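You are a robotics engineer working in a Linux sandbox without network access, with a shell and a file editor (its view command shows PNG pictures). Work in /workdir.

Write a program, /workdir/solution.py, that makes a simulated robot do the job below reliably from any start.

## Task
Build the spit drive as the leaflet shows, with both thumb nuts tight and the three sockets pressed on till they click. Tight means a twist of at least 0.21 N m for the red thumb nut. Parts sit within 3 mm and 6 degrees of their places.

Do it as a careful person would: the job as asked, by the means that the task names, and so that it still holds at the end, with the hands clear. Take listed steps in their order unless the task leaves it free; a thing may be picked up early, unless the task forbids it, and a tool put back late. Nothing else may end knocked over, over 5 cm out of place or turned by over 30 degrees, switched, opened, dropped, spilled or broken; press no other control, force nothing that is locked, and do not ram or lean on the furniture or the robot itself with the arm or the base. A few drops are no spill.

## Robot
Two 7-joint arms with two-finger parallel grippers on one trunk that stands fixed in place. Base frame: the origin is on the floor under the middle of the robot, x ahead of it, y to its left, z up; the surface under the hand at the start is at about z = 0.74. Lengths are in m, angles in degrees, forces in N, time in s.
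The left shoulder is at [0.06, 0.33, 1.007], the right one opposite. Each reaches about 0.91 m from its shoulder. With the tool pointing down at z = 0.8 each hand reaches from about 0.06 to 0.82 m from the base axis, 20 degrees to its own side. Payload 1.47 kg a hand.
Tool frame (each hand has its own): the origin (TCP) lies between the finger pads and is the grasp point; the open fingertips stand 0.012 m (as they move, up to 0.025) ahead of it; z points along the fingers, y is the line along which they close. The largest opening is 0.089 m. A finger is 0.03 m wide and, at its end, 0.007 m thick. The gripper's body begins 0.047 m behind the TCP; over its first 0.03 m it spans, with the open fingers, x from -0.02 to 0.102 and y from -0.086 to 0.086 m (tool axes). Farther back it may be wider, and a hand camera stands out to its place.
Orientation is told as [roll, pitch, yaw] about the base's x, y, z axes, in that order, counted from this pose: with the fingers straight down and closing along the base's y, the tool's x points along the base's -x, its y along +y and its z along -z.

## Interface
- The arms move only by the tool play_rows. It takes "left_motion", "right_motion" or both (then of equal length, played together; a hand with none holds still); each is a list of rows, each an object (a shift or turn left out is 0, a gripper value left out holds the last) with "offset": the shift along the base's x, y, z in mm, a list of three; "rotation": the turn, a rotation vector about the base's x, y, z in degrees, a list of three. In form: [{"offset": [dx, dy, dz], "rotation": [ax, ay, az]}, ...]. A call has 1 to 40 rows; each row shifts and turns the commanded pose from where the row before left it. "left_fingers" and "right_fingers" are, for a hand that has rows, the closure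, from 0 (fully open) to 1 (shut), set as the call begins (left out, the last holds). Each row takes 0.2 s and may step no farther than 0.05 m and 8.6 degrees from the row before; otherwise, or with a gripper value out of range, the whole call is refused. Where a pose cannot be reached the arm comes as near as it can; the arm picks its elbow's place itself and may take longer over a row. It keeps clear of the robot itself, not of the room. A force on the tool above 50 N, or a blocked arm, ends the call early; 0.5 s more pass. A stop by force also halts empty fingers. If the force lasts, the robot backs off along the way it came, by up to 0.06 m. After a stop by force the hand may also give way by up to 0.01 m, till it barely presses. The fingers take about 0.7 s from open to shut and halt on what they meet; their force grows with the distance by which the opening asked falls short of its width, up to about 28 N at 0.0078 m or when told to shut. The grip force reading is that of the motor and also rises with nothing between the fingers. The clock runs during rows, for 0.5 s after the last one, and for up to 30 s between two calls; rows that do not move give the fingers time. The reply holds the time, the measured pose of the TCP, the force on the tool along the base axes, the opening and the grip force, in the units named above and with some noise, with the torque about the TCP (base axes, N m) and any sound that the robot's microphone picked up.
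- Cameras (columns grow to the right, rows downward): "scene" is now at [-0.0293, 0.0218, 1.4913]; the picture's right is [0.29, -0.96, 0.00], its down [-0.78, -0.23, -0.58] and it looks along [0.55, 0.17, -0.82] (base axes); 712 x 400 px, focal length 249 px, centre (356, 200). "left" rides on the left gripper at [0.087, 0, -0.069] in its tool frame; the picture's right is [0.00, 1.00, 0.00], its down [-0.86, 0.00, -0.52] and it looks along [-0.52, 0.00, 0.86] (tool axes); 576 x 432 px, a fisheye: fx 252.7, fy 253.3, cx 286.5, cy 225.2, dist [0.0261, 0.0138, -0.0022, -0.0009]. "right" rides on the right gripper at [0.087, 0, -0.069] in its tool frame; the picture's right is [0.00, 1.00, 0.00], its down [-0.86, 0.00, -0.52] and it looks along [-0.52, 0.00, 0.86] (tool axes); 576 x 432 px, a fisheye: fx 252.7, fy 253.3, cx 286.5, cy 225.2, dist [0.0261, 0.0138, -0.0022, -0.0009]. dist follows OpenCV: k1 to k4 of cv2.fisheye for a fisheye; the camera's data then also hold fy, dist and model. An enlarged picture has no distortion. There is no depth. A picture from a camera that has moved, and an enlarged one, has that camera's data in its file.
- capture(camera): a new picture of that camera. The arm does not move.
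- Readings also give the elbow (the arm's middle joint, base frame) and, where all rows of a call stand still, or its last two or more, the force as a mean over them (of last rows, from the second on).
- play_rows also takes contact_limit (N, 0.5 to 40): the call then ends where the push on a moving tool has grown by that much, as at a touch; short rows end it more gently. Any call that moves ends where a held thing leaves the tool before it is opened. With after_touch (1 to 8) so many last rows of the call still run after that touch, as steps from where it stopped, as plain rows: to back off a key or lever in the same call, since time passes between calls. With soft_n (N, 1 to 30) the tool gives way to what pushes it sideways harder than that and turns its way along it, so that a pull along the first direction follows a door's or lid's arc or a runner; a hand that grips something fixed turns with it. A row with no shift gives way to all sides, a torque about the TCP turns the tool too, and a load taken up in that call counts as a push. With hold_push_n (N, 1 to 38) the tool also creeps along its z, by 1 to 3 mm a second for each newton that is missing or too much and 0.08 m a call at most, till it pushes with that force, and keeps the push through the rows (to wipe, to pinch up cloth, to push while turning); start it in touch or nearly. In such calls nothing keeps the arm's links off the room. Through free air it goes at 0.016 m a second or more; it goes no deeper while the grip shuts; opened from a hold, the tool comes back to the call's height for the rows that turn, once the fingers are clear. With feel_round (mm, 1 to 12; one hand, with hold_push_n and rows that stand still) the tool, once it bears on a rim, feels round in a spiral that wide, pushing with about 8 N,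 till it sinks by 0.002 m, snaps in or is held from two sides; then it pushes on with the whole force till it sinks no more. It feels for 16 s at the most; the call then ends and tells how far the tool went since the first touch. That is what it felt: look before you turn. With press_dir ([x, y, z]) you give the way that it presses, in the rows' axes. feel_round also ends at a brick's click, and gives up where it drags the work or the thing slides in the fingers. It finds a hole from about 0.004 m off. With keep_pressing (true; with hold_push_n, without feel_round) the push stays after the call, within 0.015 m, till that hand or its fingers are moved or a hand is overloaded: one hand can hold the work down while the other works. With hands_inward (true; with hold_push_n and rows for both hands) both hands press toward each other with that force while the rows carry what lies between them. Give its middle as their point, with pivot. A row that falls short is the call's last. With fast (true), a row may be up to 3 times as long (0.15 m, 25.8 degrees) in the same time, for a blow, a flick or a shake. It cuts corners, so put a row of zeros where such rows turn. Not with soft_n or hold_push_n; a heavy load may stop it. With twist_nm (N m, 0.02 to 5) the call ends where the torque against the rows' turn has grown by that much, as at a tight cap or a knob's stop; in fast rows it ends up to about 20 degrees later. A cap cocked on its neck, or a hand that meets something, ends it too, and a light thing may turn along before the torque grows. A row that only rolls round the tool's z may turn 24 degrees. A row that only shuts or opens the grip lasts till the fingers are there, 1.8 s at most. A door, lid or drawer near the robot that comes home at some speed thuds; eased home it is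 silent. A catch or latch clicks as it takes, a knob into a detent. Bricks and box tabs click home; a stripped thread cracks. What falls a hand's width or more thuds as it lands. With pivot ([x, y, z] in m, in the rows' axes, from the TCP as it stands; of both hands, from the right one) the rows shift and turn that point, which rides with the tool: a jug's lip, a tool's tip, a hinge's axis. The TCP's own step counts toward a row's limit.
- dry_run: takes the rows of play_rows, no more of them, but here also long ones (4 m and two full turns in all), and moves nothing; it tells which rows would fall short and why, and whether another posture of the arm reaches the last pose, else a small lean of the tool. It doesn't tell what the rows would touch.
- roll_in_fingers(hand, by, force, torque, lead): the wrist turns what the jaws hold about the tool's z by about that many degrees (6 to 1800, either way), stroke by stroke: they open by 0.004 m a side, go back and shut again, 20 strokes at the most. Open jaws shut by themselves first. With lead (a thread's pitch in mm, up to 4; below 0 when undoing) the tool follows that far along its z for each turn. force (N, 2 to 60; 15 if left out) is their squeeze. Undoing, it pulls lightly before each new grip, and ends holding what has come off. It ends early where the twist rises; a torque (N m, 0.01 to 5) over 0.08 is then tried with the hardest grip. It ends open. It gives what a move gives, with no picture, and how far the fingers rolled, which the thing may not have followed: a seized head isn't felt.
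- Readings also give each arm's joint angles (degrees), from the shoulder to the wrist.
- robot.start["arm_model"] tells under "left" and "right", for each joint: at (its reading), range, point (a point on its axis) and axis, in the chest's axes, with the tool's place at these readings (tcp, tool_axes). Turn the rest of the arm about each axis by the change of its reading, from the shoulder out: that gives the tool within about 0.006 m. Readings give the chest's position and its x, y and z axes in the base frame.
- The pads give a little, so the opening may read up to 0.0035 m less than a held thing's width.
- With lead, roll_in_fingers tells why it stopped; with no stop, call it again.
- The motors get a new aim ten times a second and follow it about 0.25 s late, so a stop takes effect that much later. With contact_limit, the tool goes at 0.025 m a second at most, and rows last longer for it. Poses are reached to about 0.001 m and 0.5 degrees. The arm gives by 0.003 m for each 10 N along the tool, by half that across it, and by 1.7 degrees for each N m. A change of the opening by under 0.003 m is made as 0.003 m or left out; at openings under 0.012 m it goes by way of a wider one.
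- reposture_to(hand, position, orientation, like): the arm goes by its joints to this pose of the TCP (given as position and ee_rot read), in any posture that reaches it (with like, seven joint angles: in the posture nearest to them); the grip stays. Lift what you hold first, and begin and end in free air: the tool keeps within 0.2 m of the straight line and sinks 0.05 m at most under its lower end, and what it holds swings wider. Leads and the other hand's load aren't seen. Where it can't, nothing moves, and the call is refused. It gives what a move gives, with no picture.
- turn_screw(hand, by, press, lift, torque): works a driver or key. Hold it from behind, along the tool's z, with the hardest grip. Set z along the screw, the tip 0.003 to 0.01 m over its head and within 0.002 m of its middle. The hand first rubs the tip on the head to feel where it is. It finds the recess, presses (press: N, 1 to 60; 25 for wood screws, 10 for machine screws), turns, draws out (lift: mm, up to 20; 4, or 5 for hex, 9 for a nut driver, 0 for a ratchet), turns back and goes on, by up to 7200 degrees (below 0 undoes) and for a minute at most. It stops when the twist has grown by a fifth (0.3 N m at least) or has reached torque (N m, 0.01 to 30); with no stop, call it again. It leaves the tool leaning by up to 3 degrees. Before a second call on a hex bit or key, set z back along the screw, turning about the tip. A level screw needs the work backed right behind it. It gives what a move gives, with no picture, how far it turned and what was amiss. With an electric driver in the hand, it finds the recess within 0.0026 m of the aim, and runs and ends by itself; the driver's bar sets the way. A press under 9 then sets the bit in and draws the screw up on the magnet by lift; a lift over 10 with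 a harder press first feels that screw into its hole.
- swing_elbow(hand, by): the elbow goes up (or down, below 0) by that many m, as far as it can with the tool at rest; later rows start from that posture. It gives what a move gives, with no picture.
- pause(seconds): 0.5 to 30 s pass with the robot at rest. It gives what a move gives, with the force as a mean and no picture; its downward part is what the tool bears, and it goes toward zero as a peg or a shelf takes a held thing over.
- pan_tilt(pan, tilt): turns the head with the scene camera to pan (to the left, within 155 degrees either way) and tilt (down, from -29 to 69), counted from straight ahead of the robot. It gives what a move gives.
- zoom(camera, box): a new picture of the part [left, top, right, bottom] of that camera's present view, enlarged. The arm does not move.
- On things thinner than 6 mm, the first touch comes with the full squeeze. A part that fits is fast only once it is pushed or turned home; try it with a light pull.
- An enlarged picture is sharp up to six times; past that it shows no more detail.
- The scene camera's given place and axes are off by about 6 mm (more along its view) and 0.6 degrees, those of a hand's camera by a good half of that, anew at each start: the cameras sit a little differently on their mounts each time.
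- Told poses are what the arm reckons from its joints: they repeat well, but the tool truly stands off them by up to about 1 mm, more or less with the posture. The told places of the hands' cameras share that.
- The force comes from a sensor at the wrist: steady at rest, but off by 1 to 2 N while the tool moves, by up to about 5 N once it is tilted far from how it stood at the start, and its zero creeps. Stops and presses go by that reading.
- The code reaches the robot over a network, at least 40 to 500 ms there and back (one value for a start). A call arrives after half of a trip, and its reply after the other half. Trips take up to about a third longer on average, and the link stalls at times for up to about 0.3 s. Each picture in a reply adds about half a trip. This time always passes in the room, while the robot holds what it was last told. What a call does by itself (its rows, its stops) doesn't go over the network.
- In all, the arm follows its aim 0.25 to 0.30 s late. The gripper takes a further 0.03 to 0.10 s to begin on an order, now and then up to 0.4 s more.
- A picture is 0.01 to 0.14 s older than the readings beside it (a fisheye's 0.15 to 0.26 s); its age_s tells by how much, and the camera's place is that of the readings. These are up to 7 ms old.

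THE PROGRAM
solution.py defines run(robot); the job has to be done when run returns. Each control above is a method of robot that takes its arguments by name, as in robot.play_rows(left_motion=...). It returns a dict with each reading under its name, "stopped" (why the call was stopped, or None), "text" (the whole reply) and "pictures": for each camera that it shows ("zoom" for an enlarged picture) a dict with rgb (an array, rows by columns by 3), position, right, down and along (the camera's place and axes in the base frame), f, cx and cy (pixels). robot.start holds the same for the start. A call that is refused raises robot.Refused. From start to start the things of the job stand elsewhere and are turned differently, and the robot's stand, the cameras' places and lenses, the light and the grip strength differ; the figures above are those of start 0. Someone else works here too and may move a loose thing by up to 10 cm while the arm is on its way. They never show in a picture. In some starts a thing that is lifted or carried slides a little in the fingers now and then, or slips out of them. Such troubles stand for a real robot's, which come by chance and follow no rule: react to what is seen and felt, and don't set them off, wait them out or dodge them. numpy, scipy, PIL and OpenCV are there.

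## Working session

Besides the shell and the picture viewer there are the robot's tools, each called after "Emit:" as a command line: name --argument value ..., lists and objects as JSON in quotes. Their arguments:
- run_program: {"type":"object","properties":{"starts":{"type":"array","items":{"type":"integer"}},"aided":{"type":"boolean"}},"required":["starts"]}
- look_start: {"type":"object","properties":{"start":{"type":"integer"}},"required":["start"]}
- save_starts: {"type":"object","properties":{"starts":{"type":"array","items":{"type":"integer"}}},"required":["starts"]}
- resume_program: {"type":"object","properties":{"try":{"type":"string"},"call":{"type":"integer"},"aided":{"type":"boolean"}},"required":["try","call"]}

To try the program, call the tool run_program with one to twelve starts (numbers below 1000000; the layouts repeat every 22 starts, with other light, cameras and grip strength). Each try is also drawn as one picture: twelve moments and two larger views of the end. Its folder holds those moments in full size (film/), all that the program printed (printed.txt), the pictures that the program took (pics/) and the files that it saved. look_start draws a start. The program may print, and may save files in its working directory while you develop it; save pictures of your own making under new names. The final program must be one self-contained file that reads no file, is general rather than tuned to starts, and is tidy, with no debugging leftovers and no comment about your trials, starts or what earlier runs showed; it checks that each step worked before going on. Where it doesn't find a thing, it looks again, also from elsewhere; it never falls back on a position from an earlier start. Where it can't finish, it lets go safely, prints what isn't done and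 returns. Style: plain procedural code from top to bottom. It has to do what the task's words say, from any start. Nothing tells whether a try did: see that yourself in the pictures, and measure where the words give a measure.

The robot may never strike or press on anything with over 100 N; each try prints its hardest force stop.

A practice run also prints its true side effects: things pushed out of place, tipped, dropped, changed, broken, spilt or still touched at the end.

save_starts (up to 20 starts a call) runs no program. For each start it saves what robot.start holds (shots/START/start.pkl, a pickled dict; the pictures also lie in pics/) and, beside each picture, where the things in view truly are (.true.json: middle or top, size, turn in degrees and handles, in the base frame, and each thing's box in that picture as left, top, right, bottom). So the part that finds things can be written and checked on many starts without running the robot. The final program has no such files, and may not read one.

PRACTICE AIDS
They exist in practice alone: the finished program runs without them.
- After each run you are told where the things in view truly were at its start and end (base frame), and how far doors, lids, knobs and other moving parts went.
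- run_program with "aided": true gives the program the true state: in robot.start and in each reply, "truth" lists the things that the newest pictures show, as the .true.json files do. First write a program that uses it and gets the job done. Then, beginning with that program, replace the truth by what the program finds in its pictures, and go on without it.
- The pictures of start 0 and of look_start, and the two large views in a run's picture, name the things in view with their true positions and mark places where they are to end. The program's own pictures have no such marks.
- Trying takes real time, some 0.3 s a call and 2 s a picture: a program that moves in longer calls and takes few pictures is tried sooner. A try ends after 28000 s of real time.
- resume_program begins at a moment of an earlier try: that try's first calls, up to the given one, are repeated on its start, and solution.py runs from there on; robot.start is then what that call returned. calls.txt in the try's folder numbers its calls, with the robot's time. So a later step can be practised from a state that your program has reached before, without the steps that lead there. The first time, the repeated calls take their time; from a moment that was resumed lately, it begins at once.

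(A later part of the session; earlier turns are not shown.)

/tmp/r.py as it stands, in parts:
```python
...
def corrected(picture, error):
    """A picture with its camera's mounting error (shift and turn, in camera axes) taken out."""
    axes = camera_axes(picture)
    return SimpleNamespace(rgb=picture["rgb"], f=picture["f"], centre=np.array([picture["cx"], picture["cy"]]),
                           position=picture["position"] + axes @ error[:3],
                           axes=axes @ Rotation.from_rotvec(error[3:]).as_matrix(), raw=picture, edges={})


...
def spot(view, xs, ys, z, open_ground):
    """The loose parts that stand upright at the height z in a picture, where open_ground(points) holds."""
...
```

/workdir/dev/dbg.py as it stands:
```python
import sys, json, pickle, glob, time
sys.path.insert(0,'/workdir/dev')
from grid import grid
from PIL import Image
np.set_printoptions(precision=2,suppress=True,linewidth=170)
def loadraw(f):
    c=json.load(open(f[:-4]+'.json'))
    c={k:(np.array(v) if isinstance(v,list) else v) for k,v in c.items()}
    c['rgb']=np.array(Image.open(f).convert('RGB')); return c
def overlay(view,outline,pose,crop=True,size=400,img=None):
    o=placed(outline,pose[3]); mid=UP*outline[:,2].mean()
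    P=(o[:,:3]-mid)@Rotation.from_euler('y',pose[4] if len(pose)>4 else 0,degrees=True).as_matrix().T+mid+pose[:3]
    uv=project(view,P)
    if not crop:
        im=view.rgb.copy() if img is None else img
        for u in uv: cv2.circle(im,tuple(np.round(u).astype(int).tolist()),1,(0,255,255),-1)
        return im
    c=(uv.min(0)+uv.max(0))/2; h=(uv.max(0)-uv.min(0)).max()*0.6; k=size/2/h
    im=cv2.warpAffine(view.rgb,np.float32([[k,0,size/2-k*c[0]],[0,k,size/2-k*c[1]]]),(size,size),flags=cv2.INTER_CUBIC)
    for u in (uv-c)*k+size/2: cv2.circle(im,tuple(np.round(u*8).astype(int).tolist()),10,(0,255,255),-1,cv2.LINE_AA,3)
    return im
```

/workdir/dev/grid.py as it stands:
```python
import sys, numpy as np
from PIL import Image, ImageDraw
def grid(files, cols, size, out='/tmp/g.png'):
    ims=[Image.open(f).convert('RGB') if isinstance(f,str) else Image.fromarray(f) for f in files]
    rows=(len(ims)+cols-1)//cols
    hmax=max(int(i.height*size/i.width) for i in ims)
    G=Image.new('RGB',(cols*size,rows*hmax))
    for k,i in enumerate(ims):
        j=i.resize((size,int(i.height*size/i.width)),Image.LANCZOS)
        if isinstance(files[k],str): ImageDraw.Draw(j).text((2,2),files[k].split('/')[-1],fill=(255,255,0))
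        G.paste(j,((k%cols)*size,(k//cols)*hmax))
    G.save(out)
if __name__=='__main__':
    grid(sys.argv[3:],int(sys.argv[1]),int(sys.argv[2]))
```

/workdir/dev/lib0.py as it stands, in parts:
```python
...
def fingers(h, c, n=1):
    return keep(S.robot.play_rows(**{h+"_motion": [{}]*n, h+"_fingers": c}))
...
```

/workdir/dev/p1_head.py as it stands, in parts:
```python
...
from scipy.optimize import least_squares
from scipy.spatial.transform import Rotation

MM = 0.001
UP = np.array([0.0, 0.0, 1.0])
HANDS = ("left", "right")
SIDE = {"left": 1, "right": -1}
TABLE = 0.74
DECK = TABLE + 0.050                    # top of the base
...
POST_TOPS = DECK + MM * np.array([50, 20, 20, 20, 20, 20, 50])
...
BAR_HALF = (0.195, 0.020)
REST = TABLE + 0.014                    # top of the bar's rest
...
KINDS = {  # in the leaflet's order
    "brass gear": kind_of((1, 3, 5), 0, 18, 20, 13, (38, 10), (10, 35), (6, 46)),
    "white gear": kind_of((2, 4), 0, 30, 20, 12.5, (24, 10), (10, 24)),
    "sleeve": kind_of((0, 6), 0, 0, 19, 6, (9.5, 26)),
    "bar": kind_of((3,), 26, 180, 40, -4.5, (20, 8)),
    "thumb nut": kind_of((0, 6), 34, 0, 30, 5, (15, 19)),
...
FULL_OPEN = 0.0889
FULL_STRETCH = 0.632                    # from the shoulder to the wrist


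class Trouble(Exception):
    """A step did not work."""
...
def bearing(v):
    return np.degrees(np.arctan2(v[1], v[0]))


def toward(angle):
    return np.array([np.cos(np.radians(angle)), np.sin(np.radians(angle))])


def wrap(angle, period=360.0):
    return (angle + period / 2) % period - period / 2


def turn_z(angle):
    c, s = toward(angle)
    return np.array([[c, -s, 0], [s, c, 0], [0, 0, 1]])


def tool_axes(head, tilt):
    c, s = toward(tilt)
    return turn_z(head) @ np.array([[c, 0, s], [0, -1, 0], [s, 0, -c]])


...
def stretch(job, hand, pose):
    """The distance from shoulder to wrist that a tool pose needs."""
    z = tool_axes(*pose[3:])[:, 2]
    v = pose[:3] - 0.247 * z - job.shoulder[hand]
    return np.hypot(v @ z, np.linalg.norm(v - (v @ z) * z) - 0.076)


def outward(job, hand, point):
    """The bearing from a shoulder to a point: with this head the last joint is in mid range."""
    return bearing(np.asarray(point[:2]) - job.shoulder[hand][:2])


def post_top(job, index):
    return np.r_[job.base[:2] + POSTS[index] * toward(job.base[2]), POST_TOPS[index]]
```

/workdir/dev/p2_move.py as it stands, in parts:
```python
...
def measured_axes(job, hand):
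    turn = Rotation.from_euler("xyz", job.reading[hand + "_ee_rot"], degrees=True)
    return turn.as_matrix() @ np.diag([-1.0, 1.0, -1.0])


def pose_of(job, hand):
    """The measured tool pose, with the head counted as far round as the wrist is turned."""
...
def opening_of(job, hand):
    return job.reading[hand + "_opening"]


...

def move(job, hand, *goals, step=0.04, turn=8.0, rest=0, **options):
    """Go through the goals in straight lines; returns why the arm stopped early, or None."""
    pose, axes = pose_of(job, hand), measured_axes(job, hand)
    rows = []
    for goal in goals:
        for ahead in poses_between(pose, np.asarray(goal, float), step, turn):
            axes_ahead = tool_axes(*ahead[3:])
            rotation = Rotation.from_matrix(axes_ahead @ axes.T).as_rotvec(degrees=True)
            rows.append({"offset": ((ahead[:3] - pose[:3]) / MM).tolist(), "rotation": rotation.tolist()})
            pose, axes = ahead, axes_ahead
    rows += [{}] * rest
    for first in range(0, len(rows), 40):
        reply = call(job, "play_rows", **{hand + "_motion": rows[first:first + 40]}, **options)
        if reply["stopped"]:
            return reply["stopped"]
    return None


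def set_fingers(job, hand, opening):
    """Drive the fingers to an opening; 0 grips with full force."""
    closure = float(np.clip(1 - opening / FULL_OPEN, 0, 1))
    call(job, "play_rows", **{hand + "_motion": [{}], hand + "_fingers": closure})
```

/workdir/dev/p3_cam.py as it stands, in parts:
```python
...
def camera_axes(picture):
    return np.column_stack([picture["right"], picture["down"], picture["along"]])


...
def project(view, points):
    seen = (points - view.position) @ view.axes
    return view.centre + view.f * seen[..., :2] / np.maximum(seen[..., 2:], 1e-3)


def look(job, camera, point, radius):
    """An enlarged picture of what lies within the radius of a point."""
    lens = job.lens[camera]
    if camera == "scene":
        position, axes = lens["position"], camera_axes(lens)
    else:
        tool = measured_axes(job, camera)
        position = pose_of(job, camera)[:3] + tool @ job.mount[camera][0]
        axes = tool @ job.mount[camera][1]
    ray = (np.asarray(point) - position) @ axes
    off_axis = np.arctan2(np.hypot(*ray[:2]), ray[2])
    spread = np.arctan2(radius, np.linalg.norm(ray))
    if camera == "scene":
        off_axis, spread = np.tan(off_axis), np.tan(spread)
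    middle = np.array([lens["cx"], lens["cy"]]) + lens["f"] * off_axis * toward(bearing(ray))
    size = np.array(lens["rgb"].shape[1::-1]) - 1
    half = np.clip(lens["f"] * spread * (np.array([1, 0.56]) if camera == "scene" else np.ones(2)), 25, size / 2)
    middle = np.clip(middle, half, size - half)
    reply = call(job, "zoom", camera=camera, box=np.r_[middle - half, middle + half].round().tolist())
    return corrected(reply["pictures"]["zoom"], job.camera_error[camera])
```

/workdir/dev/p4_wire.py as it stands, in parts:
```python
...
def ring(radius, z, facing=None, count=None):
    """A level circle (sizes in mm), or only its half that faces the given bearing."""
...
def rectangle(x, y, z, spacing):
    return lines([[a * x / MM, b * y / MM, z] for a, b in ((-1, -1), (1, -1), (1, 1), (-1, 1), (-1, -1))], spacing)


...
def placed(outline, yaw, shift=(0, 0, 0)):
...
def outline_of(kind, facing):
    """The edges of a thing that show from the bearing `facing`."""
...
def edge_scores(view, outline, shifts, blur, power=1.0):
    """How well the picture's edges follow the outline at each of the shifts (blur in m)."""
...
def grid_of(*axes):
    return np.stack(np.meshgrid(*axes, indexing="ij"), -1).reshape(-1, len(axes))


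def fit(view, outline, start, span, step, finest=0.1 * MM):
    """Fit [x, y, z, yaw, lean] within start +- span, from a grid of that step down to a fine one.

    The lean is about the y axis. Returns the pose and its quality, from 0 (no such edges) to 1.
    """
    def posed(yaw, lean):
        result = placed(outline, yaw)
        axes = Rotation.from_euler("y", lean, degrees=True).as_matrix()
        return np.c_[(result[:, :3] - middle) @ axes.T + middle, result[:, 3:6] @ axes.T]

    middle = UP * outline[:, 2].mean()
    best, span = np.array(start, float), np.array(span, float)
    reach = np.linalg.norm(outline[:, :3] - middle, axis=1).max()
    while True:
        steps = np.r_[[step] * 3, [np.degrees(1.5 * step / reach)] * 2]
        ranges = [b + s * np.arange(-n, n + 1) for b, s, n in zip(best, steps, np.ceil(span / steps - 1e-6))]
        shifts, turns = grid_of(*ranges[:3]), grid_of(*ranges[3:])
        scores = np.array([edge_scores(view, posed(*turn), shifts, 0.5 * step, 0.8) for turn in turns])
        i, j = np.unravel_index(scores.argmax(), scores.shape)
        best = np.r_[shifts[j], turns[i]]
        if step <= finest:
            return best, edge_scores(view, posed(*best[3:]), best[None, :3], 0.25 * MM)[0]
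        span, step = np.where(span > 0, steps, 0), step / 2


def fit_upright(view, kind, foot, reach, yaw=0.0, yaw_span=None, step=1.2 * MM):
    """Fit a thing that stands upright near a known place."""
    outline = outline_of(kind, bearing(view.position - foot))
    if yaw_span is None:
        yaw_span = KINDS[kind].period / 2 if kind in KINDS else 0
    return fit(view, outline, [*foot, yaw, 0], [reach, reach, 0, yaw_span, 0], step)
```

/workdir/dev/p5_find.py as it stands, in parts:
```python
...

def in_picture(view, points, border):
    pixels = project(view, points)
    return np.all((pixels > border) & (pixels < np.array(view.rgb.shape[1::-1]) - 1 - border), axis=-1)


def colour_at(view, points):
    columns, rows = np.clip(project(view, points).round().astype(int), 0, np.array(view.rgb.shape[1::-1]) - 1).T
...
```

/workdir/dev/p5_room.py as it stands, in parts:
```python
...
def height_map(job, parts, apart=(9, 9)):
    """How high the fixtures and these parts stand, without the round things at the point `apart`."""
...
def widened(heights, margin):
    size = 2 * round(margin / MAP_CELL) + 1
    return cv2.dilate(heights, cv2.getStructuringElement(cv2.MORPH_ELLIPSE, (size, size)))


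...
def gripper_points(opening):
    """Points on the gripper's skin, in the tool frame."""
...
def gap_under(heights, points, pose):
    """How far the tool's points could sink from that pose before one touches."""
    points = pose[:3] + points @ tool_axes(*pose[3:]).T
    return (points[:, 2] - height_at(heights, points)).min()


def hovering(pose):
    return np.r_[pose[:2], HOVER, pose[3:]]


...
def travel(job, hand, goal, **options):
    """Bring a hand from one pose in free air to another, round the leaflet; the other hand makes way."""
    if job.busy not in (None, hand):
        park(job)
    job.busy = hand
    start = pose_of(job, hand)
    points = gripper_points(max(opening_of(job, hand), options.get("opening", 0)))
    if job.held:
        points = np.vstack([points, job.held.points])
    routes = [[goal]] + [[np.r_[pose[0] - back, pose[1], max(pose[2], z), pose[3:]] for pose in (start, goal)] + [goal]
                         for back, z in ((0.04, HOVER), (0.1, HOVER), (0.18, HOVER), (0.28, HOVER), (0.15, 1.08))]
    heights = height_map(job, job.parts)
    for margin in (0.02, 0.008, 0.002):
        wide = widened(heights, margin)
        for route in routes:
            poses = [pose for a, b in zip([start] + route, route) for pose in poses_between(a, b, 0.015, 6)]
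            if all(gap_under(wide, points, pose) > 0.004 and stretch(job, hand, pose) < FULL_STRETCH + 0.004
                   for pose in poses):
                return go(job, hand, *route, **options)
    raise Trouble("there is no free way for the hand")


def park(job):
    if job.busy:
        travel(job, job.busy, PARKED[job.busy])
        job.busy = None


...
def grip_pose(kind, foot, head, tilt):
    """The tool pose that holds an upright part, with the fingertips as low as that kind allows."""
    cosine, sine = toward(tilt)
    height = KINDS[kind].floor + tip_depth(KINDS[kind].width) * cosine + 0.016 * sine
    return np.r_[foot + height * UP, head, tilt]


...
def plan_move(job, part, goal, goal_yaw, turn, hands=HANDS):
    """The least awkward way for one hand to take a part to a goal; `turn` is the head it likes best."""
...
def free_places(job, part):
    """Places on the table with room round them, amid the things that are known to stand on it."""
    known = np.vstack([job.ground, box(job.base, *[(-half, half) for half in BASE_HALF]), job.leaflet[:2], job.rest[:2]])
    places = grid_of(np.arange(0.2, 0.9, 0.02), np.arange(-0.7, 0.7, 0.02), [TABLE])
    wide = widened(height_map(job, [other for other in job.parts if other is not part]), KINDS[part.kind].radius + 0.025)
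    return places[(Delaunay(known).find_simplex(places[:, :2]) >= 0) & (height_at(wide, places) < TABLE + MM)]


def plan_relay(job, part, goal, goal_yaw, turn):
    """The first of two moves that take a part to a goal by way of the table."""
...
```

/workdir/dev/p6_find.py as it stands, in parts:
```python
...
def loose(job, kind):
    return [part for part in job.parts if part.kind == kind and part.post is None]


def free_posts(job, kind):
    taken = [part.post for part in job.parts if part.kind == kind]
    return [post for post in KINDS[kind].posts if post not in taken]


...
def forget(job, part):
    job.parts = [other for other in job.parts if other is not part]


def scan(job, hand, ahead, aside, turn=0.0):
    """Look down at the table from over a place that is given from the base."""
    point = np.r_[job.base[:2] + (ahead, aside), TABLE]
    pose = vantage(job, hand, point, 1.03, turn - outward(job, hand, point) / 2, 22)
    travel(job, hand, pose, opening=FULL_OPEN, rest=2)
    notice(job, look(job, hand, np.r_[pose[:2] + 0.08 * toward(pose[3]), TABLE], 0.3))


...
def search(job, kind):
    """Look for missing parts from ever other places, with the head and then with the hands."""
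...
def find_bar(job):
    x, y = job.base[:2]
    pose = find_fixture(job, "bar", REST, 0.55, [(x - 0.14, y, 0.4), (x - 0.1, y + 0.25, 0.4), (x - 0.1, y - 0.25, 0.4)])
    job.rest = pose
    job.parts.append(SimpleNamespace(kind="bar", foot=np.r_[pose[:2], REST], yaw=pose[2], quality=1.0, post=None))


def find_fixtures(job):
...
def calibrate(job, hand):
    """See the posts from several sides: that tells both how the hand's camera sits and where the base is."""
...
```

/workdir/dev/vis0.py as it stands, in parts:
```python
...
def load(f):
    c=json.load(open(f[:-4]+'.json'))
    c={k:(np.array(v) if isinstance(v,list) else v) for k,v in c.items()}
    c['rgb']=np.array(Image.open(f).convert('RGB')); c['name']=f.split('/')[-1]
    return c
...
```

```bash
cd /workdir/dev; python3 - <<'E'
s=open('p1_head.py').read()
s=s.replace("from scipy.spatial.transform","from scipy.spatial import Delaunay\nfrom scipy.spatial.transform")
s=s.replace('''FULL_STRETCH = 0.632                    # from the shoulder to the wrist
''','''PLAY = 0.010                            # how much wider than a part the fingers open
FULL_STRETCH = 0.632                    # from the shoulder to the wrist
WRIST_RANGE = 132                       # of the head, either way from outward
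TILTS = (0, 4, 8, 13, 18, 24, 30)
HOVER = DECK + 0.120                    # from here a carried part clears all that is on the base
PARKED = {hand: np.array([0.25, SIDE[hand] * 0.56, 1.05, SIDE[hand] * 20, 0]) for hand in HANDS}
PARKED_JOINTS = [-21, -39, -21, 134, -13, 83, -16]

MAP_CELL, MAP_CORNER, MAP_SHAPE = 0.002, np.array([0.0, -0.9]), (650, 900)
SPOTTED = {"brass gear": 0.17, "white gear": 0.5, "thumb nut": 0.55, "socket": 0.62, "sleeve": 0.5}  # least quality
SEARCH_PLACES = [(ahead, side * aside, turn) for turn in (0, 70) for side in (1, -1)
                 for ahead, aside in ((0.1, 0.12), (0.1, 0.42), (-0.16, 0.42), (-0.16, 0.12))]
''')
s=s.replace('''def wrap(angle''','''def distance(a, b):
    """Between two points, seen from above."""
    return np.hypot(a[0] - b[0], a[1] - b[1])


def wrap(angle''')
open('p1_head.py','w').write(s)

s=open('p2_move.py').read()
s=s.replace('''def move(job, hand, *goals, step=0.04, turn=8.0, rest=0, **options):
    """Go through the goals in straight lines; returns why the arm stopped early, or None."""
''','''def closure(opening):
    return float(np.clip(1 - opening / FULL_OPEN, 0, 1))


def move(job, hand, *goals, step=0.04, turn=8.0, rest=0, opening=None, **options):
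    """Go through the goals in straight lines; returns why the arm stopped early, or None."""
    if opening is not None:
        options[hand + "_fingers"] = closure(opening)
''')
s=s.replace('''    closure = float(np.clip(1 - opening / FULL_OPEN, 0, 1))
    call(job, "play_rows", **{hand + "_motion": [{}], hand + "_fingers": closure})
''','''    call(job, "play_rows", **{hand + "_motion": [{}], hand + "_fingers": closure(opening)})


def settle(job, hand, goal):
    """Take out what the arm is still off a pose."""
    for _ in range(3):
        miss = abs(pose_of(job, hand) - goal)
        if miss[:2].max() > 0.4 * MM or miss[3:].max() > 0.25:
            move(job, hand, goal, contact_limit=TOUCH)


def raised(pose, height):
    return pose + np.r_[height * UP, 0, 0]
''')
open('p2_move.py','w').write(s)

s=open('p1_head.py').read()
s=s.replace("FULL_STRETCH =","TOUCH = 5                               # N; a push that ends a careful move\nFULL_STRETCH =",1)
open('p1_head.py','w').write(s)

s=open('p3_cam.py').read()
s=s.replace('''def look(''','''def in_picture(view, points, border):
    pixels = project(view, points)
    return np.all((pixels > border) & (pixels < np.array(view.rgb.shape[1::-1]) - 1 - border), axis=-1)


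def look(''')
open('p3_cam.py','w').write(s)

s=open('p4_wire.py').read()
s=s[:s.index("def fit(view")]+'''def fit(view, outline, start, span, step, finest=0.1 * MM):
    """Fit [x, y, z, yaw, lean] within start +- span, from a grid of that step down to a fine one.

    The lean is about the y axis. Returns the pose and its quality, from 0 (no such edges) to 1.
    """
    def posed(yaw, lean):
        result, axes = placed(outline, yaw), turn_y(lean)
        return np.c_[(result[:, :3] - middle) @ axes.T + middle, result[:, 3:6] @ axes.T]

    middle = UP * outline[:, 2].mean()
    best, span = np.array(start, float), np.array(span, float)
    reach = np.linalg.norm(outline[:, :3] - middle, axis=1).max()
    while True:
        steps = np.r_[[step] * 3, [np.degrees(1.5 * step / reach)] * 2]
        ranges = [b + s * np.arange(-n, n + 1) for b, s, n in zip(best, steps, np.ceil(span / steps - 1e-6))]
        shifts, turns = grid_of(*ranges[:3]), grid_of(*ranges[3:])
        scores = np.array([edge_scores(view, posed(*turn), shifts, 0.5 * step, 0.8) for turn in turns])
        i, j = np.unravel_index(scores.argmax(), scores.shape)
        best = np.r_[shifts[j], turns[i]]
        if step <= finest:
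            break
        span, step = np.where(span > 0, steps, 0), step / 2
    edges = posed(*best[3:])
    shown = in_picture(view, edges[:, :3] + best[:3], 0).mean()
    quality = edge_scores(view, edges, best[None, :3], 0.25 * MM)[0] / max(shown, 0.4)
    return np.r_[best[:3] + middle - turn_y(best[4]) @ middle, best[3:]], quality


def fit_upright(view, kind, foot, reach, step=1.2 * MM):
    """Fit a thing that stands upright near a known place."""
    outline = outline_of(kind, bearing(view.position - foot))
    return fit(view, outline, [*foot, 0, 0], [reach, reach, 0, KINDS[kind].period / 2 if kind in KINDS else 0, 0], step)


def fit_along(view, kind, foot, yaw, head, span, step=1.2 * MM):
    """Fit a part in axes that are turned to a head, so that the lean is the one that fingers allow."""
    frame = turn_z(head)
    turned = SimpleNamespace(**{**vars(view), "position": view.position @ frame, "axes": frame.T @ view.axes})
    outline = outline_of(kind, bearing(view.position - foot) - head)
    pose, quality = fit(turned, outline, [*foot @ frame, yaw - head, 0], span, step)
    return np.r_[frame @ pose[:3], pose[3] + head, pose[4]], quality


'''
open('p4_wire.py','w').write(s)
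s=open('p1_head.py').read()
s=s.replace('''def tool_axes(''','''def turn_y(angle):
    c, s = toward(angle)
    return np.array([[c, 0, s], [0, 1, 0], [-s, 0, c]])


def tool_axes(''')
open('p1_head.py','w').write(s)
s=open('p5_room.py').read()
s=s.replace('''                return go(job, hand, *route, **options)
''','''                stopped = move(job, hand, *route, **options)
                if stopped:
                    raise Trouble(f"the {hand} hand was stopped on its way: {stopped}")
                return
''')
open('p5_room.py','w').write(s)
E
cat > p7_work.py <<'E'
# ---------------------------------------------------------------- taking and putting

def grips(job, hand, kind):
    return -0.004 < opening_of(job, hand) - KINDS[kind].width < 0.002 and job.reading[hand + "_finger_force"] > 8


def check_grip(job, hand):
    kind = job.held.part.kind
    if not grips(job, hand, kind):
        job.held = None
        raise Trouble(f"the {kind} slipped out of the fingers")


def lower(job, hand, goal):
    """Go straight down, quickly through free air and then by feel; returns how far short it ended."""
    points = gripper_points(opening_of(job, hand))
    if job.held:
        points = np.vstack([points, job.held.points])
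    wide = widened(np.maximum(height_map(job, job.parts), DECK), 0.015)
    above = np.r_[goal[:2], pose_of(job, hand)[2], goal[3:]]
    free = min(gap_under(wide, points, above) - 0.012, above[2] - goal[2] - 0.012)
    if free > 0.015:
        move(job, hand, raised(above, -free), step=0.03)
    move(job, hand, goal, contact_limit=TOUCH)
    return pose_of(job, hand)[2] - goal[2]


def rise(job, hand):
    pose = pose_of(job, hand)
    if pose[2] < HOVER - 0.004:
        move(job, hand, raised(pose, min(0.01, HOVER - pose[2])), hovering(pose), step=0.03, rest=1)


def measure(job, hand, part):
    """Look at a loose part and what is round it from above, and take its exact place."""
    view = look(job, hand, part.foot + 0.01 * UP, 0.24 if part.kind == "bar" else 0.125)
    if part.kind == "bar":
        pose, quality = fit(view, outline_of("bar", 0), [*part.foot, part.yaw, 0], [0.02, 0.02, 0, 3, 0], 2 * MM)
    else:
        pose, quality = fit_upright(view, part.kind, part.foot, 0.012)
    if quality < SURE[part.kind]:
        forget(job, part)
        notice(job, view)
        raise Trouble(f"the {part.kind} is not where it was")
    notice(job, view)
    forget(job, part)
    vars(part).update(foot=pose[:3], yaw=pose[3], quality=1.0)
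    job.parts.append(part)


def hold(job, hand, part, foot, yaw, lean):
    """Note how a part sits in the fingers."""
    pose, spec = pose_of(job, hand), KINDS[part.kind]
    tilt = pose[4] + lean
    offset = (foot - pose[:3]) @ measured_axes(job, hand)
    rim = rectangle(*BAR_HALF, 0, 8) if part.kind == "bar" else ring(spec.radius / MM, 0)
    job.held = SimpleNamespace(part=part, hand=hand, offset=offset, yaw=yaw - pose[3], tilt=tilt,
                               points=offset + rim[:, :3] @ tool_axes(0, tilt))


def take(job, part, plan):
    hand = plan.hand
    travel(job, hand, hovering(plan.take), opening=KINDS[part.kind].width + PLAY)
    if lower(job, hand, plan.take) > 2 * MM:
        raise Trouble(f"something is in the fingers' way to the {part.kind}")
    settle(job, hand, plan.take)
    set_fingers(job, hand, 0)
    if not grips(job, hand, part.kind):
        raise Trouble(f"the fingers did not get the {part.kind}")
    pose, across = pose_of(job, hand), measured_axes(job, hand)[:, 1]
    yaw = pose[3] if part.kind == "bar" else part.yaw
    hold(job, hand, part, part.foot - (part.foot - pose[:3]) @ across * across, yaw, 0)
    forget(job, part)
    rise(job, hand)
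    check_grip(job, hand)


def measure_grip(job, hand):
    """See how the part sits in the fingers now: it may have slid."""
    held, pose = job.held, pose_of(job, hand)
    kind, foot = held.part.kind, pose[:3] + measured_axes(job, hand) @ held.offset
    view = look(job, hand, foot + KINDS[kind].height / 2 * UP, 0.12 if kind == "bar" else KINDS[kind].radius + 0.025)
    span = [0.008, MM, 0.008, 3 if KINDS[kind].period else 0, 8]
    seen, quality = fit_along(view, kind, foot, pose[3] + held.yaw, pose[3], span)
    note("grip", kind, (seen[:3] - foot) @ turn_z(pose[3]) / MM, seen[3] - pose[3] - held.yaw, seen[4], quality)


def pose_for(job, foot, yaw, head):
    """The tool pose, near that head, that has the held part upright at a place."""
    held = job.held
    period = KINDS[held.part.kind].period
    if period:
        head += wrap(yaw - held.yaw - head, period)
    return np.r_[foot - tool_axes(head, held.tilt) @ held.offset, head, held.tilt]


def let_go(job, hand):
    """Open and rise; the part is known to be where it was left."""
    part, pose = job.held.part, pose_of(job, hand)
    vars(part).update(foot=pose[:3] + measured_axes(job, hand) @ job.held.offset, yaw=pose[3] + job.held.yaw)
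    set_fingers(job, hand, KINDS[part.kind].width + PLAY)
    job.held = None
    job.parts.append(part)
    rise(job, hand)
    return part


def set_down(job, hand, goal):
    lower(job, hand, raised(goal, -3 * MM))
    check_grip(job, hand)
    part = let_go(job, hand)
    if abs(part.foot[2] - TABLE) < 5 * MM:
        part.foot[2] = TABLE


def press(job, hand, force, turns=(0,) * 5, **options):
    """Push straight down with a force, turning by these steps; returns what the robot tells."""
    rows = [{"rotation": [0, 0, turn]} for turn in turns]
    reply = call(job, "play_rows", **{hand + "_motion": rows}, hold_push_n=force, press_dir=[0, 0, -1], **options)
    return reply["text"]


def slide_on(job, hand, kind, goal, entry):
    """Bring the held part down over its post, which it meets `entry` above the goal."""
    def height():
        check_grip(job, hand)
        return pose_of(job, hand)[2] - goal[2]

    above = raised(goal, entry + 3 * MM)
    move(job, hand, hovering(goal))
    move(job, hand, above, contact_limit=TOUCH)
    settle(job, hand, above)
    move(job, hand, raised(goal, -2 * MM), contact_limit=TOUCH)
    note("touch", height() / MM)
    if height() > 1.5 * MM:
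        press(job, hand, 8, soft_n=1)
        note("soft", height() / MM)
    if height() > entry - 1.2 * MM:
        press(job, hand, 8, feel_round=4)
        note("feel", height() / MM)
    if kind == "white gear" and height() > 5 * MM:
        press(job, hand, 4, [2] * 4 + [-2] * 8 + [2] * 4, twist_nm=0.15)
        note("wiggle", height() / MM)
    if height() > 2.5 * MM:
        raise Trouble(f"the {kind} does not go down over its post")


def seat_of(job, kind, post):
    """Where a part's foot comes to rest when it is slid on."""
    return np.r_[post_top(job, post)[:2], KINDS[kind].seat + STANDS_OFF.get(kind, 0)]


def yaw_for(job, kind, post):
    """Brass gears turn a tooth to their neighbours, so a white gear turns a gap to them."""
    if kind != "white gear":
        return job.base[2]
    errors = [wrap(part.yaw - job.base[2], 18) for part in job.parts if part.kind == "brass gear" and abs(part.post - post) == 1]
    return job.base[2] + 15 - np.mean(errors) * 20 / 12


def height_on_post(job, hand, part, post):
    """Look how high over its seat a part is on a post; None if it isn't there."""
    spec = KINDS[part.kind]
    seat = np.r_[post_top(job, post)[:2], spec.seat]
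    view = look(job, hand, seat + spec.height / 2 * UP, 0.22 if part.kind == "bar" else spec.radius + 0.035)
    span = [MM, MM, 0.014, spec.period and 4, 0]
    pose, quality = fit_along(view, part.kind, seat + 0.011 * UP, part.yaw, 0, span)
    note("seat", part.kind, (pose[:3] - seat) / MM, wrap(pose[3] - job.base[2], spec.period or 360), quality)
    if quality < SURE[part.kind]:
        return None
    vars(part).update(foot=np.r_[seat[:2], pose[2]], yaw=pose[3])
    return pose[2] - seat[2]


def press_socket(job, hand, goal):
    for force in (20, 30):
        if "snap" in press(job, hand, force, soft_n=2):
            note("snap", force, (pose_of(job, hand)[2] - goal[2]) / MM)
            return
    note("no snap", (pose_of(job, hand)[2] - goal[2]) / MM)


def next_part(job, kind):
    """The leftmost loose part of a kind, with the leftmost free post."""
    if kind == "bar" and not loose(job, kind):
        park(job)
        find_bar(job)
    search(job, kind)
    if not loose(job, kind):
        raise Trouble(f"no loose {kind} is to be seen")
    return max(loose(job, kind), key=lambda part: part.foot[1]), max(free_posts(job, kind), key=lambda post: post_top(job, post)[1])


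def move_part(job, kind, turn):
    """Take a loose part to its post, or nearer to it if no hand reaches both."""
    part, post = next_part(job, kind)
    seat, yaw = seat_of(job, kind, post), yaw_for(job, kind, post)
    plan = plan_move(job, part, seat, yaw, turn)
    if plan.cost == np.inf:
        plan = plan_relay(job, part, seat, yaw, turn)
    if plan.cost == np.inf:
        raise Trouble(f"no hand can take the {kind} to its place")
    hand = plan.hand
    travel(job, hand, hovering(plan.take), opening=0.06, rest=2)
    measure(job, hand, part)
    plan = plan_move(job, part, plan.goal, plan.yaw, turn, [hand])
    if plan.cost == np.inf:
        raise Trouble(f"there is no room to take the {kind}")
    note("plan", kind, post, hand, plan.take, plan.put, plan.cost)
    take(job, part, plan)
    travel(job, hand, hovering(plan.put), rest=2)
    check_grip(job, hand)
    measure_grip(job, hand)
    goal = pose_for(job, plan.goal, plan.yaw, plan.put[3])
    if plan.goal is not seat:
        return set_down(job, hand, goal)
    top = max(POST_TOPS[[0, post]]) if kind == "bar" else DECK + 0.046 if kind == "socket" else POST_TOPS[post]
    slide_on(job, hand, kind, goal, top - seat[2])
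    if kind == "socket":
        press_socket(job, hand, goal)
    let_go(job, hand)
    height = height_on_post(job, hand, part, post)
    if height is None:
        forget(job, part)
        raise Trouble(f"the {kind} did not stay on its post")
    if height > STANDS_OFF.get(kind, 0) * (kind != "socket") + 3.5 * MM:
        raise Trouble(f"the {kind} sits too high")
    part.post = post


def get_clear(job):
    """After trouble: put down what is held, and bring the hand up."""
    hand = job.busy
    if not hand:
        return
    if job.held and not grips(job, hand, job.held.part.kind):
        job.held = None
    if not job.held and opening_of(job, hand) < 0.06:
        set_fingers(job, hand, opening_of(job, hand) + 0.008)
    rise(job, hand)
    if job.held:
        pose, part = pose_of(job, hand), job.held.part
        if part.kind == "bar":
            goal = pose_for(job, np.r_[job.rest[:2], REST], job.rest[2], pose[3])
        else:
            options = [pose_for(job, place, pose[3] + job.held.yaw, pose[3]) for place in free_places(job, part)]
            wide, points = widened(height_map(job, job.parts), 0.008), gripper_points(KINDS[part.kind].width + PLAY)
            goal = min(options, key=lambda option: distance(option, pose) + (gap_under(wide, points, option) < MM)
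                       + (stretch(job, hand, hovering(option)) > FULL_STRETCH))
        travel(job, hand, hovering(goal))
        set_down(job, hand, goal)


def fit_parts(job, kind):
    """Set all the parts of a kind on their posts, trying again in another way after trouble."""
    failures = 0
    while free_posts(job, kind):
        try:
            move_part(job, kind, (0, 50, -50, 100, -100)[failures % 5])
        except (Trouble, job.robot.Refused) as trouble:
            print(f"{trouble}; trying again")
            failures += 1
            get_clear(job)
            if failures >= 8:
                raise


def tighten(job, nut):
    """Spin a nut down its stud till it takes the torque."""
    hand = min(HANDS, key=lambda hand: distance(job.shoulder[hand], nut.foot) - 0.03 * (hand == job.busy))
    grip = grip_pose(nut.kind, nut.foot, outward(job, hand, nut.foot), 0)
    over = next(pose for pose in (np.r_[hovering(grip)[:4], tilt] for tilt in TILTS) if stretch(job, hand, pose) <= FULL_STRETCH)
    travel(job, hand, over, opening=KINDS[nut.kind].width + PLAY)
    if lower(job, hand, grip) > 2 * MM:
        raise Trouble("something is in the fingers' way to the nut")
    settle(job, hand, grip)
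    for _ in range(8):
        reply = call(job, "roll_in_fingers", hand=hand, by=1800, force=15, torque=0.3, lead=1.25)
        note("roll", reply["stopped"], pose_of(job, hand), reply["text"].split("\n")[-3:])
        if reply["stopped"]:
            break
    rise(job, hand)
    height_on_post(job, hand, nut, nut.post)


def new_job(robot):
    job = SimpleNamespace(robot=robot, reading=dict(robot.start), lens=dict(robot.start["pictures"]), mount={}, shoulder={},
                          camera_error={camera: np.zeros(6) for camera in HANDS + ("scene",)},
                          parts=[], ground=[], held=None, busy=None)
    for hand in HANDS:
        axes, lens = measured_axes(job, hand), job.lens[hand]
        job.mount[hand] = (axes.T @ (lens["position"] - job.reading[hand + "_position"]), axes.T @ camera_axes(lens))
        job.shoulder[hand] = np.add(job.reading["chest position"], robot.start["arm_model"][hand]["point"][1])
    return job


def survey(job):
    """Find the fixtures with the head camera, then the loose parts with the hands' cameras."""
    for hand in HANDS:
        call(job, "reposture_to", hand=hand, position=PARKED[hand][:3].tolist(),
             orientation=[0, 0, float(wrap(PARKED[hand][3] - 180))], like=PARKED_JOINTS)
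    find_fixtures(job)
    bases = []
    for hand in ("right", "left"):
        bases.append(calibrate(job, hand))
        shift = np.r_[np.mean(bases, axis=0)[:2] - job.base[:2], 0]
        note("calib", hand, job.camera_error[hand] * 1000, bases[-1] * [1000, 1000, 1], shift * 1000)
        job.base = np.mean(bases, axis=0)
        job.leaflet, job.rest = job.leaflet + shift, job.rest + shift
        loose(job, "bar")[0].foot += shift
        for ahead, aside in ((0.08, 0.12), (0.06, 0.42), (-0.16, 0.3)):
            scan(job, hand, ahead, SIDE[hand] * aside)


def run(robot):
    job = new_job(robot)
    survey(job)
    for kind in KINDS:
        fit_parts(job, kind)
        if kind == "thumb nut":
            for nut in [part for part in job.parts if part.kind == kind][::-1]:
                tighten(job, nut)
    park(job)
E
python3 - <<'E'
s=open('/workdir/dev/p1_head.py').read()
s=s.replace('''SEARCH_PLACES =''','''SURE = {"brass gear": 0.3, "white gear": 0.5, "thumb nut": 0.55, "socket": 0.55, "sleeve": 0.5, "bar": 0.5}
STANDS_OFF = {"thumb nut": 0.0073, "socket": 0.0094}   # over their seats, till they are screwed or pressed on
SEARCH_PLACES =''')
open('/workdir/dev/p1_head.py','w').write(s)
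E
cat > debug.py <<'E'


# ======== dev only
import pickle, time, traceback
np.set_printoptions(precision=3, suppress=True, linewidth=200)
LOG = open("log.txt", "w"); JOB = [None]; VIEWS = []; T0 = time.time(); TRUTH = {}
NAME = {"large brass gear": "brass gear", "small white gear": "white gear", "spacer sleeve": "sleeve", "red thumb nut": "thumb nut", "black spit socket": "socket", "blue bearing bar": "bar"}
COUNT = [0]
def fmt(a):
    if isinstance(a, (float, np.floating)): return f"{a:.2f}"
    return str(a)
def note(*a):
    print(f"#{COUNT[0]} {JOB[0].reading['clock']:.0f}s", *map(fmt, a), file=LOG, flush=True)
_print = print
def print(*a, **k):
    if 'file' not in k: note("PRINT", *a)
    _print(*a, **k)
_call = call
def call(job, control, **arguments):
    JOB[0] = job; COUNT[0] += 1
    try: r = _call(job, control, **arguments)
    except job.robot.Refused as e:
        COUNT[0] -= 1; note("  REFUSED", control, e); raise
    if control not in ("zoom", "capture", "pan_tilt"):
        h = arguments.get("hand") or ("left" if "left_motion" in arguments else "right")
        opts = {k: (round(v, 2) if isinstance(v, float) else v) for k, v in arguments.items() if "motion" not in k and k not in ("position", "orientation", "like", "press_dir")}
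        p = pose_of(job, h); extra = [l for l in r["text"].split("\n") if l.startswith(("heard", "stopped"))]
        note("   .", control[:4], h[0], len(arguments.get(h + "_motion", [])), opts, np.round(p * [1000, 1000, 1000, 1, 1], 1), "F", job.reading[h + "_force"], "w", job.reading[h + "_opening"], "J", np.round(job.reading[h + "_joint angles"]).astype(int), extra or "")
    return r
_look = look
def look(job, camera, point, radius):
    v = _look(job, camera, point, radius)
    VIEWS.append(dict(n=COUNT[0], camera=camera, error=job.camera_error[camera].copy(), pose=None if camera == "scene" else pose_of(job, camera), truth=job.reading.get("truth"),
                      base=getattr(job, "base", None), held=job.held and dict(kind=job.held.part.kind, offset=job.held.offset, yaw=job.held.yaw, tilt=job.held.tilt)))
    return v
def state(job):
    return {k: v for k, v in vars(job).items() if k not in ("robot", "lens", "reading")}
_move_part = move_part
def move_part(job, kind, turn):
    note("STATE", pickle.dumps(state(job)).hex()) if False else None
    STATES[COUNT[0]] = pickle.dumps(state(job))
    note("== move_part", kind, turn)
    return _move_part(job, kind, turn)
STATES = {}
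_notice = notice
def notice(job, view):
    _notice(job, view)
    note("  parts", " ".join(f"{p.kind[:2]}({p.foot[0]*1000:.0f},{p.foot[1]*1000:.0f},{p.quality:.2f})" for p in job.parts if p.post is None))
_run = run
def run(robot):
    try: _run(robot)
    except Exception: note("EXC", traceback.format_exc()); _print(traceback.format_exc()[-300:])
    note("END real", time.time() - T0)
    pickle.dump((VIEWS, STATES), open("views.pkl", "wb"))
E
cat > build.sh <<'E'
#!/bin/bash
cd /workdir/dev
cat p1_head.py p2_move.py p3_cam.py p4_wire.py p5_room.py p6_find.py p7_work.py > core.py
cat core.py "$@" > ../solution.py
python3 -m py_compile ../solution.py && rm -rf ../__pycache__
E
chmod +x build.sh; mv p5_find.py old_p5.py; ./build.sh debug.py; python3 -m pyflakes core.py 2>&1 | head; wc -l core.py
```

```text
python3.13: No module named pyflakes
1112 core.py
```

```bash
cd /workdir; cat > /tmp/t3.py <<'E'
NAME={"large brass gear":"brass gear","small white gear":"white gear","spacer sleeve":"sleeve","red thumb nut":"thumb nut","black spit socket":"socket"}
ims=[]
for f in ('012_start4','012_start18'):
    V=pickle.load(open(f'runs/{f}/views.pkl','rb'))
    job=SimpleNamespace(parts=[],ground=[],held=None,busy=None,shoulder={'left':np.array([.06,.33,1.007]),'right':np.array([.06,-.33,1.007])},reading={})
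    for h in HANDS: job.reading.update({h+'_position':PARKED[h][:3],h+'_ee_rot':[0,0,PARKED[h][3]-180],h+'_joint angles':PARKED_JOINTS})
    v=corrected(V[0][1],np.zeros(6)); t=time.time()
    q,s=fit(v,outline_of('base',180),[0.57,0.05,DECK,90,0],[0.19,0.23,0,8,0],0.003,0.0005); print(q,s,time.time()-t); job.base=q[[0,1,3]]-[0.007,0,0]
    v=corrected(V[1][1],np.zeros(6)); t=time.time()
    q,s=fit(v,outline_of('leaflet',180),[job.base[0]+.22,job.base[1],TABLE,90,0],[0.22,0.27,0,32,0],0.006,0.0005); print(q,s,time.time()-t); job.leaflet=q[[0,1,3]]
    T={}
    for tag,raw,pose,axes,truth in V:
        for t in truth or []:
            if t['name'] in NAME: T[tuple(t['centre'])]=t
            if t['name']=='blue bearing bar': job.rest=np.r_[t['centre'][:2],t['yaw']]
            if t['name']=='leaflet': L=t
    print(L)
    job.parts.append(SimpleNamespace(kind="bar", foot=np.r_[job.rest[:2], REST], yaw=job.rest[2], quality=1.0, post=None))
    for tag,raw,pose,axes,truth in V:
        v=corrected(raw,np.zeros(6)); t0=time.time()
        fixed = widened(height_map(job, [part for part in job.parts if part.post is not None or part.kind == "bar"]), 4 * MM)
        F=spot(job,v,fixed); t1=time.time()-t0
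        notice(job,v)
        im=v.rgb.copy()
        for p in F:
            u=tuple(project(v,p.foot).astype(int).tolist()); cv2.putText(im,f"{p.kind[:2]}{p.quality:.2f}",u,0,0.6,(0,0,255),2)
        ims.append(im)
        print(f,tag,len(F),round(t1,1),end=' | ')
    print()
    for p in job.parts[1:]:
        dd,kk=min((distance(t['centre'],p.foot),NAME[t['name']]) for t in T.values()); print(p.kind,p.foot,round(p.quality,2),round(dd*1000),kk)
    for kind in KINDS:
        while free_posts(job,kind):
            t0=time.time()
            part,post=max(loose(job, kind), key=lambda part: part.foot[1]), max(free_posts(job, kind), key=lambda post: post_top(job, post)[1])
            seat,yaw=seat_of(job,kind,post),yaw_for(job,kind,post)
            plan=plan_move(job,part,seat,yaw,0); tag=''
            if plan.cost==np.inf: plan=plan_relay(job,part,seat,yaw,0); tag='RELAY'
            print(kind,post,tag,round(plan.cost,1),*( (plan.hand,plan.take,plan.put) if plan.cost<1e9 else ()),round(time.time()-t0,2))
            part.foot=np.r_[seat[:2],KINDS[kind].seat]; part.post=post; part.yaw=yaw; job.busy=getattr(plan,'hand',None)
    H=height_map(job,job.parts); ims.append(np.uint8(np.dstack([np.clip((H-0.73)*2000,0,255)]*3))[::-1,::-1])
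grid(ims[2:11]+ims[13:16],4,400)
E
cat dev/core.py dev/dbg.py /tmp/t3.py > /tmp/r.py; time python3 /tmp/r.py
```

```text
[ 0.48  0.17  0.79 90.16  0.  ] 0.526630699634552 3.0380349159240723
[ 0.68  0.28  0.74 76.41  0.  ] 0.9033671617507935 0.6160647869110107
{'name': 'leaflet', 'centre': [0.772, 0.251, 0.873], 'size': [0.42, 0.193, 0.265], 'yaw': -104.0, 'tilt': 0, 'foot_top_z': [0.74, 1.005]}
012_start4 scene 9 0.9 | 012_start4 leaf 3 0.5 | 012_start4 survey 6 1.0 | 012_start4 survey 3 0.7 | 012_start4 survey 5 0.8 | 012_start4 survey 8 0.9 | 012_start4 survey 6 0.7 | 012_start4 survey 4 0.7 | 012_start4 survey 5 0.9 | 012_start4 survey 8 1.1 | 
white gear [ 0.4  -0.17  0.74] 0.59 3 white gear
white gear [ 0.38 -0.26  0.74] 0.7 4 white gear
thumb nut [ 0.51 -0.06  0.74] 0.82 3 thumb nut
thumb nut [ 0.44 -0.29  0.74] 0.91 5 thumb nut
socket [ 0.56 -0.09  0.74] 0.86 5 socket
socket [ 0.51 -0.18  0.74] 0.83 5 socket
socket [0.4  0.13 0.74] 0.84 3 socket
sleeve [0.43 0.39 0.74] 0.67 4 sleeve
sleeve [0.6  0.39 0.74] 0.69 3 sleeve
brass gear [0.57 0.29 0.74] 0.32 5 brass gear
brass gear [0.39 0.59 0.74] 0.26 3 brass gear
brass gear [0.35 0.42 0.74] 0.31 4 brass gear
brass gear 5  6.0 left [ 0.39  0.59  0.78 20.15  0.  ] [ 0.47  0.28  0.83 -5.84  0.  ] 0.15
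brass gear 3  1.6 left [ 0.35  0.42  0.78 20.72  0.  ] [  0.47   0.17   0.83 -17.84   0.  ] 0.15
brass gear 1  1.8 left [ 0.57  0.29  0.78 -7.08  0.  ] [  0.47   0.05   0.83 -29.84   0.  ] 0.17
white gear 4  3.5 left [  0.4   -0.17   0.78 -48.25   0.  ] [  0.47   0.22   0.83 -14.84   0.  ] 0.15
white gear 2  6.2 right [ 0.38 -0.26  0.78  8.99  0.  ] [ 0.47  0.11  0.83 45.16  0.  ] 0.16
sleeve 6  30.9 left [ 0.43  0.39  0.77 96.    4.  ] [ 0.47  0.35  0.82 90.16  4.  ] 0.27
sleeve 0  10.3 left [0.6  0.39 0.77 6.   4.  ] [  0.47  -0.01   0.82 -89.84   4.  ] 0.19
bar 3  9.9 left [  0.3    0.11   0.77 -84.     0.  ] [  0.47   0.17   0.84 -89.84   0.  ] 0.16
thumb nut 6  45.7 left [ 0.51 -0.06  0.77 90.    8.  ] [0.47 0.35 0.86 6.16 8.  ] 0.22
thumb nut 0  5.8 right [ 0.44 -0.29  0.77  6.    0.  ] [ 0.47 -0.01  0.86 36.16  0.  ] 0.15
socket 5  18.0 left [ 0.4   0.13  0.77 -4.27  0.  ] [ 0.47  0.28  0.87 12.16  0.  ] 0.22
socket 3  3.7 left [  0.56  -0.09   0.77 -43.81   0.  ] [  0.47   0.17   0.87 -11.84   0.  ] 0.14
socket 1  6.3 right [ 0.51 -0.18  0.77 19.24  0.  ] [ 0.47  0.05  0.87 30.16  0.  ] 0.14
[ 0.68  0.15  0.79 90.16  0.  ] 0.5079192519187927 2.9190680980682373
[ 0.87  0.13  0.74 85.58  0.  ] 0.9415501356124878 0.43834686279296875
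{'name': 'leaflet', 'centre': [0.951, 0.124, 0.873], 'size': [0.42, 0.193, 0.265], 'yaw': -95.0, 'tilt': 0, 'foot_top_z': [0.74, 1.005]}
012_start18 scene 10 1.0 | 012_start18 leaf 7 1.2 | 012_start18 survey 5 1.2 | 012_start18 survey 6 0.9 | 012_start18 survey 9 1.1 | 012_start18 survey 7 1.0 | 012_start18 survey 6 0.8 | 012_start18 survey 5 0.8 | 012_start18 survey 9 1.2 | 012_start18 survey 8 1.0 | 
brass gear [0.58 0.43 0.74] 0.29 3 brass gear
brass gear [0.77 0.43 0.74] 0.35 3 brass gear
brass gear [0.87 0.52 0.74] 0.36 4 brass gear
white gear [ 0.59 -0.17  0.74] 0.84 4 white gear
thumb nut [ 0.67 -0.25  0.74] 0.94 6 thumb nut
socket [ 0.57 -0.31  0.74] 0.87 5 socket
socket [ 0.47 -0.18  0.74] 0.85 2 socket
sleeve [0.6  0.14 0.74] 0.75 5 sleeve
sleeve [0.46 0.35 0.74] 0.64 9 sleeve
socket [ 0.74 -0.12  0.74] 0.88 7 socket
white gear [ 0.54 -0.37  0.74] 0.76 5 white gear
thumb nut [0.75 0.09 0.74] 0.69 5 thumb nut
brass gear 5 RELAY inf 1.09
brass gear 3  5.3 left [ 0.58  0.43  0.78 10.53  0.  ] [  0.68   0.15   0.83 -17.84   0.  ] 0.14
brass gear 1  13.7 left [0.77 0.43 0.78 5.43 8.  ] [  0.68   0.04   0.83 -17.84   8.  ] 0.14
white gear 4  18.5 left [  0.59  -0.17   0.78 -45.01  13.  ] [ 0.68  0.21  0.83 -8.84 13.  ] 0.14
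white gear 2  28.2 right [ 0.54 -0.37  0.78  1.91 18.  ] [ 0.68  0.1   0.83 15.16 18.  ] 0.13
sleeve 6  19.0 left [  0.46   0.35   0.77 -18.     4.  ] [ 0.68  0.33  0.82 90.16  4.  ] 0.2
sleeve 0  101.5 left [ 0.6   0.14  0.77 -6.    8.  ] [  0.68  -0.02   0.82 -83.84   8.  ] 0.24
bar 3  11.9 left [  0.52   0.17   0.77 -89.     0.  ] [  0.68   0.15   0.84 -89.84   0.  ] 0.14
thumb nut 6 RELAY inf 2.24
thumb nut 0  11.8 right [ 0.67 -0.25  0.77  6.    0.  ] [ 0.68 -0.02  0.86 24.16  0.  ] 0.13
socket 5 RELAY 22.0 right [ 0.74 -0.12  0.77 19.6   8.  ] [ 0.56 -0.04  0.77 19.6   8.  ] 1.79
socket 3  7.5 left [  0.47  -0.18   0.77 -53.4    0.  ] [  0.68   0.15   0.87 -17.84   0.  ] 0.13
socket 1  19.0 right [ 0.57 -0.31  0.77  3.43  8.  ] [ 0.68  0.04  0.87 24.16  8.  ] 0.13
real	0m53.964s
user	1m9.009s
sys	0m1.430s
```

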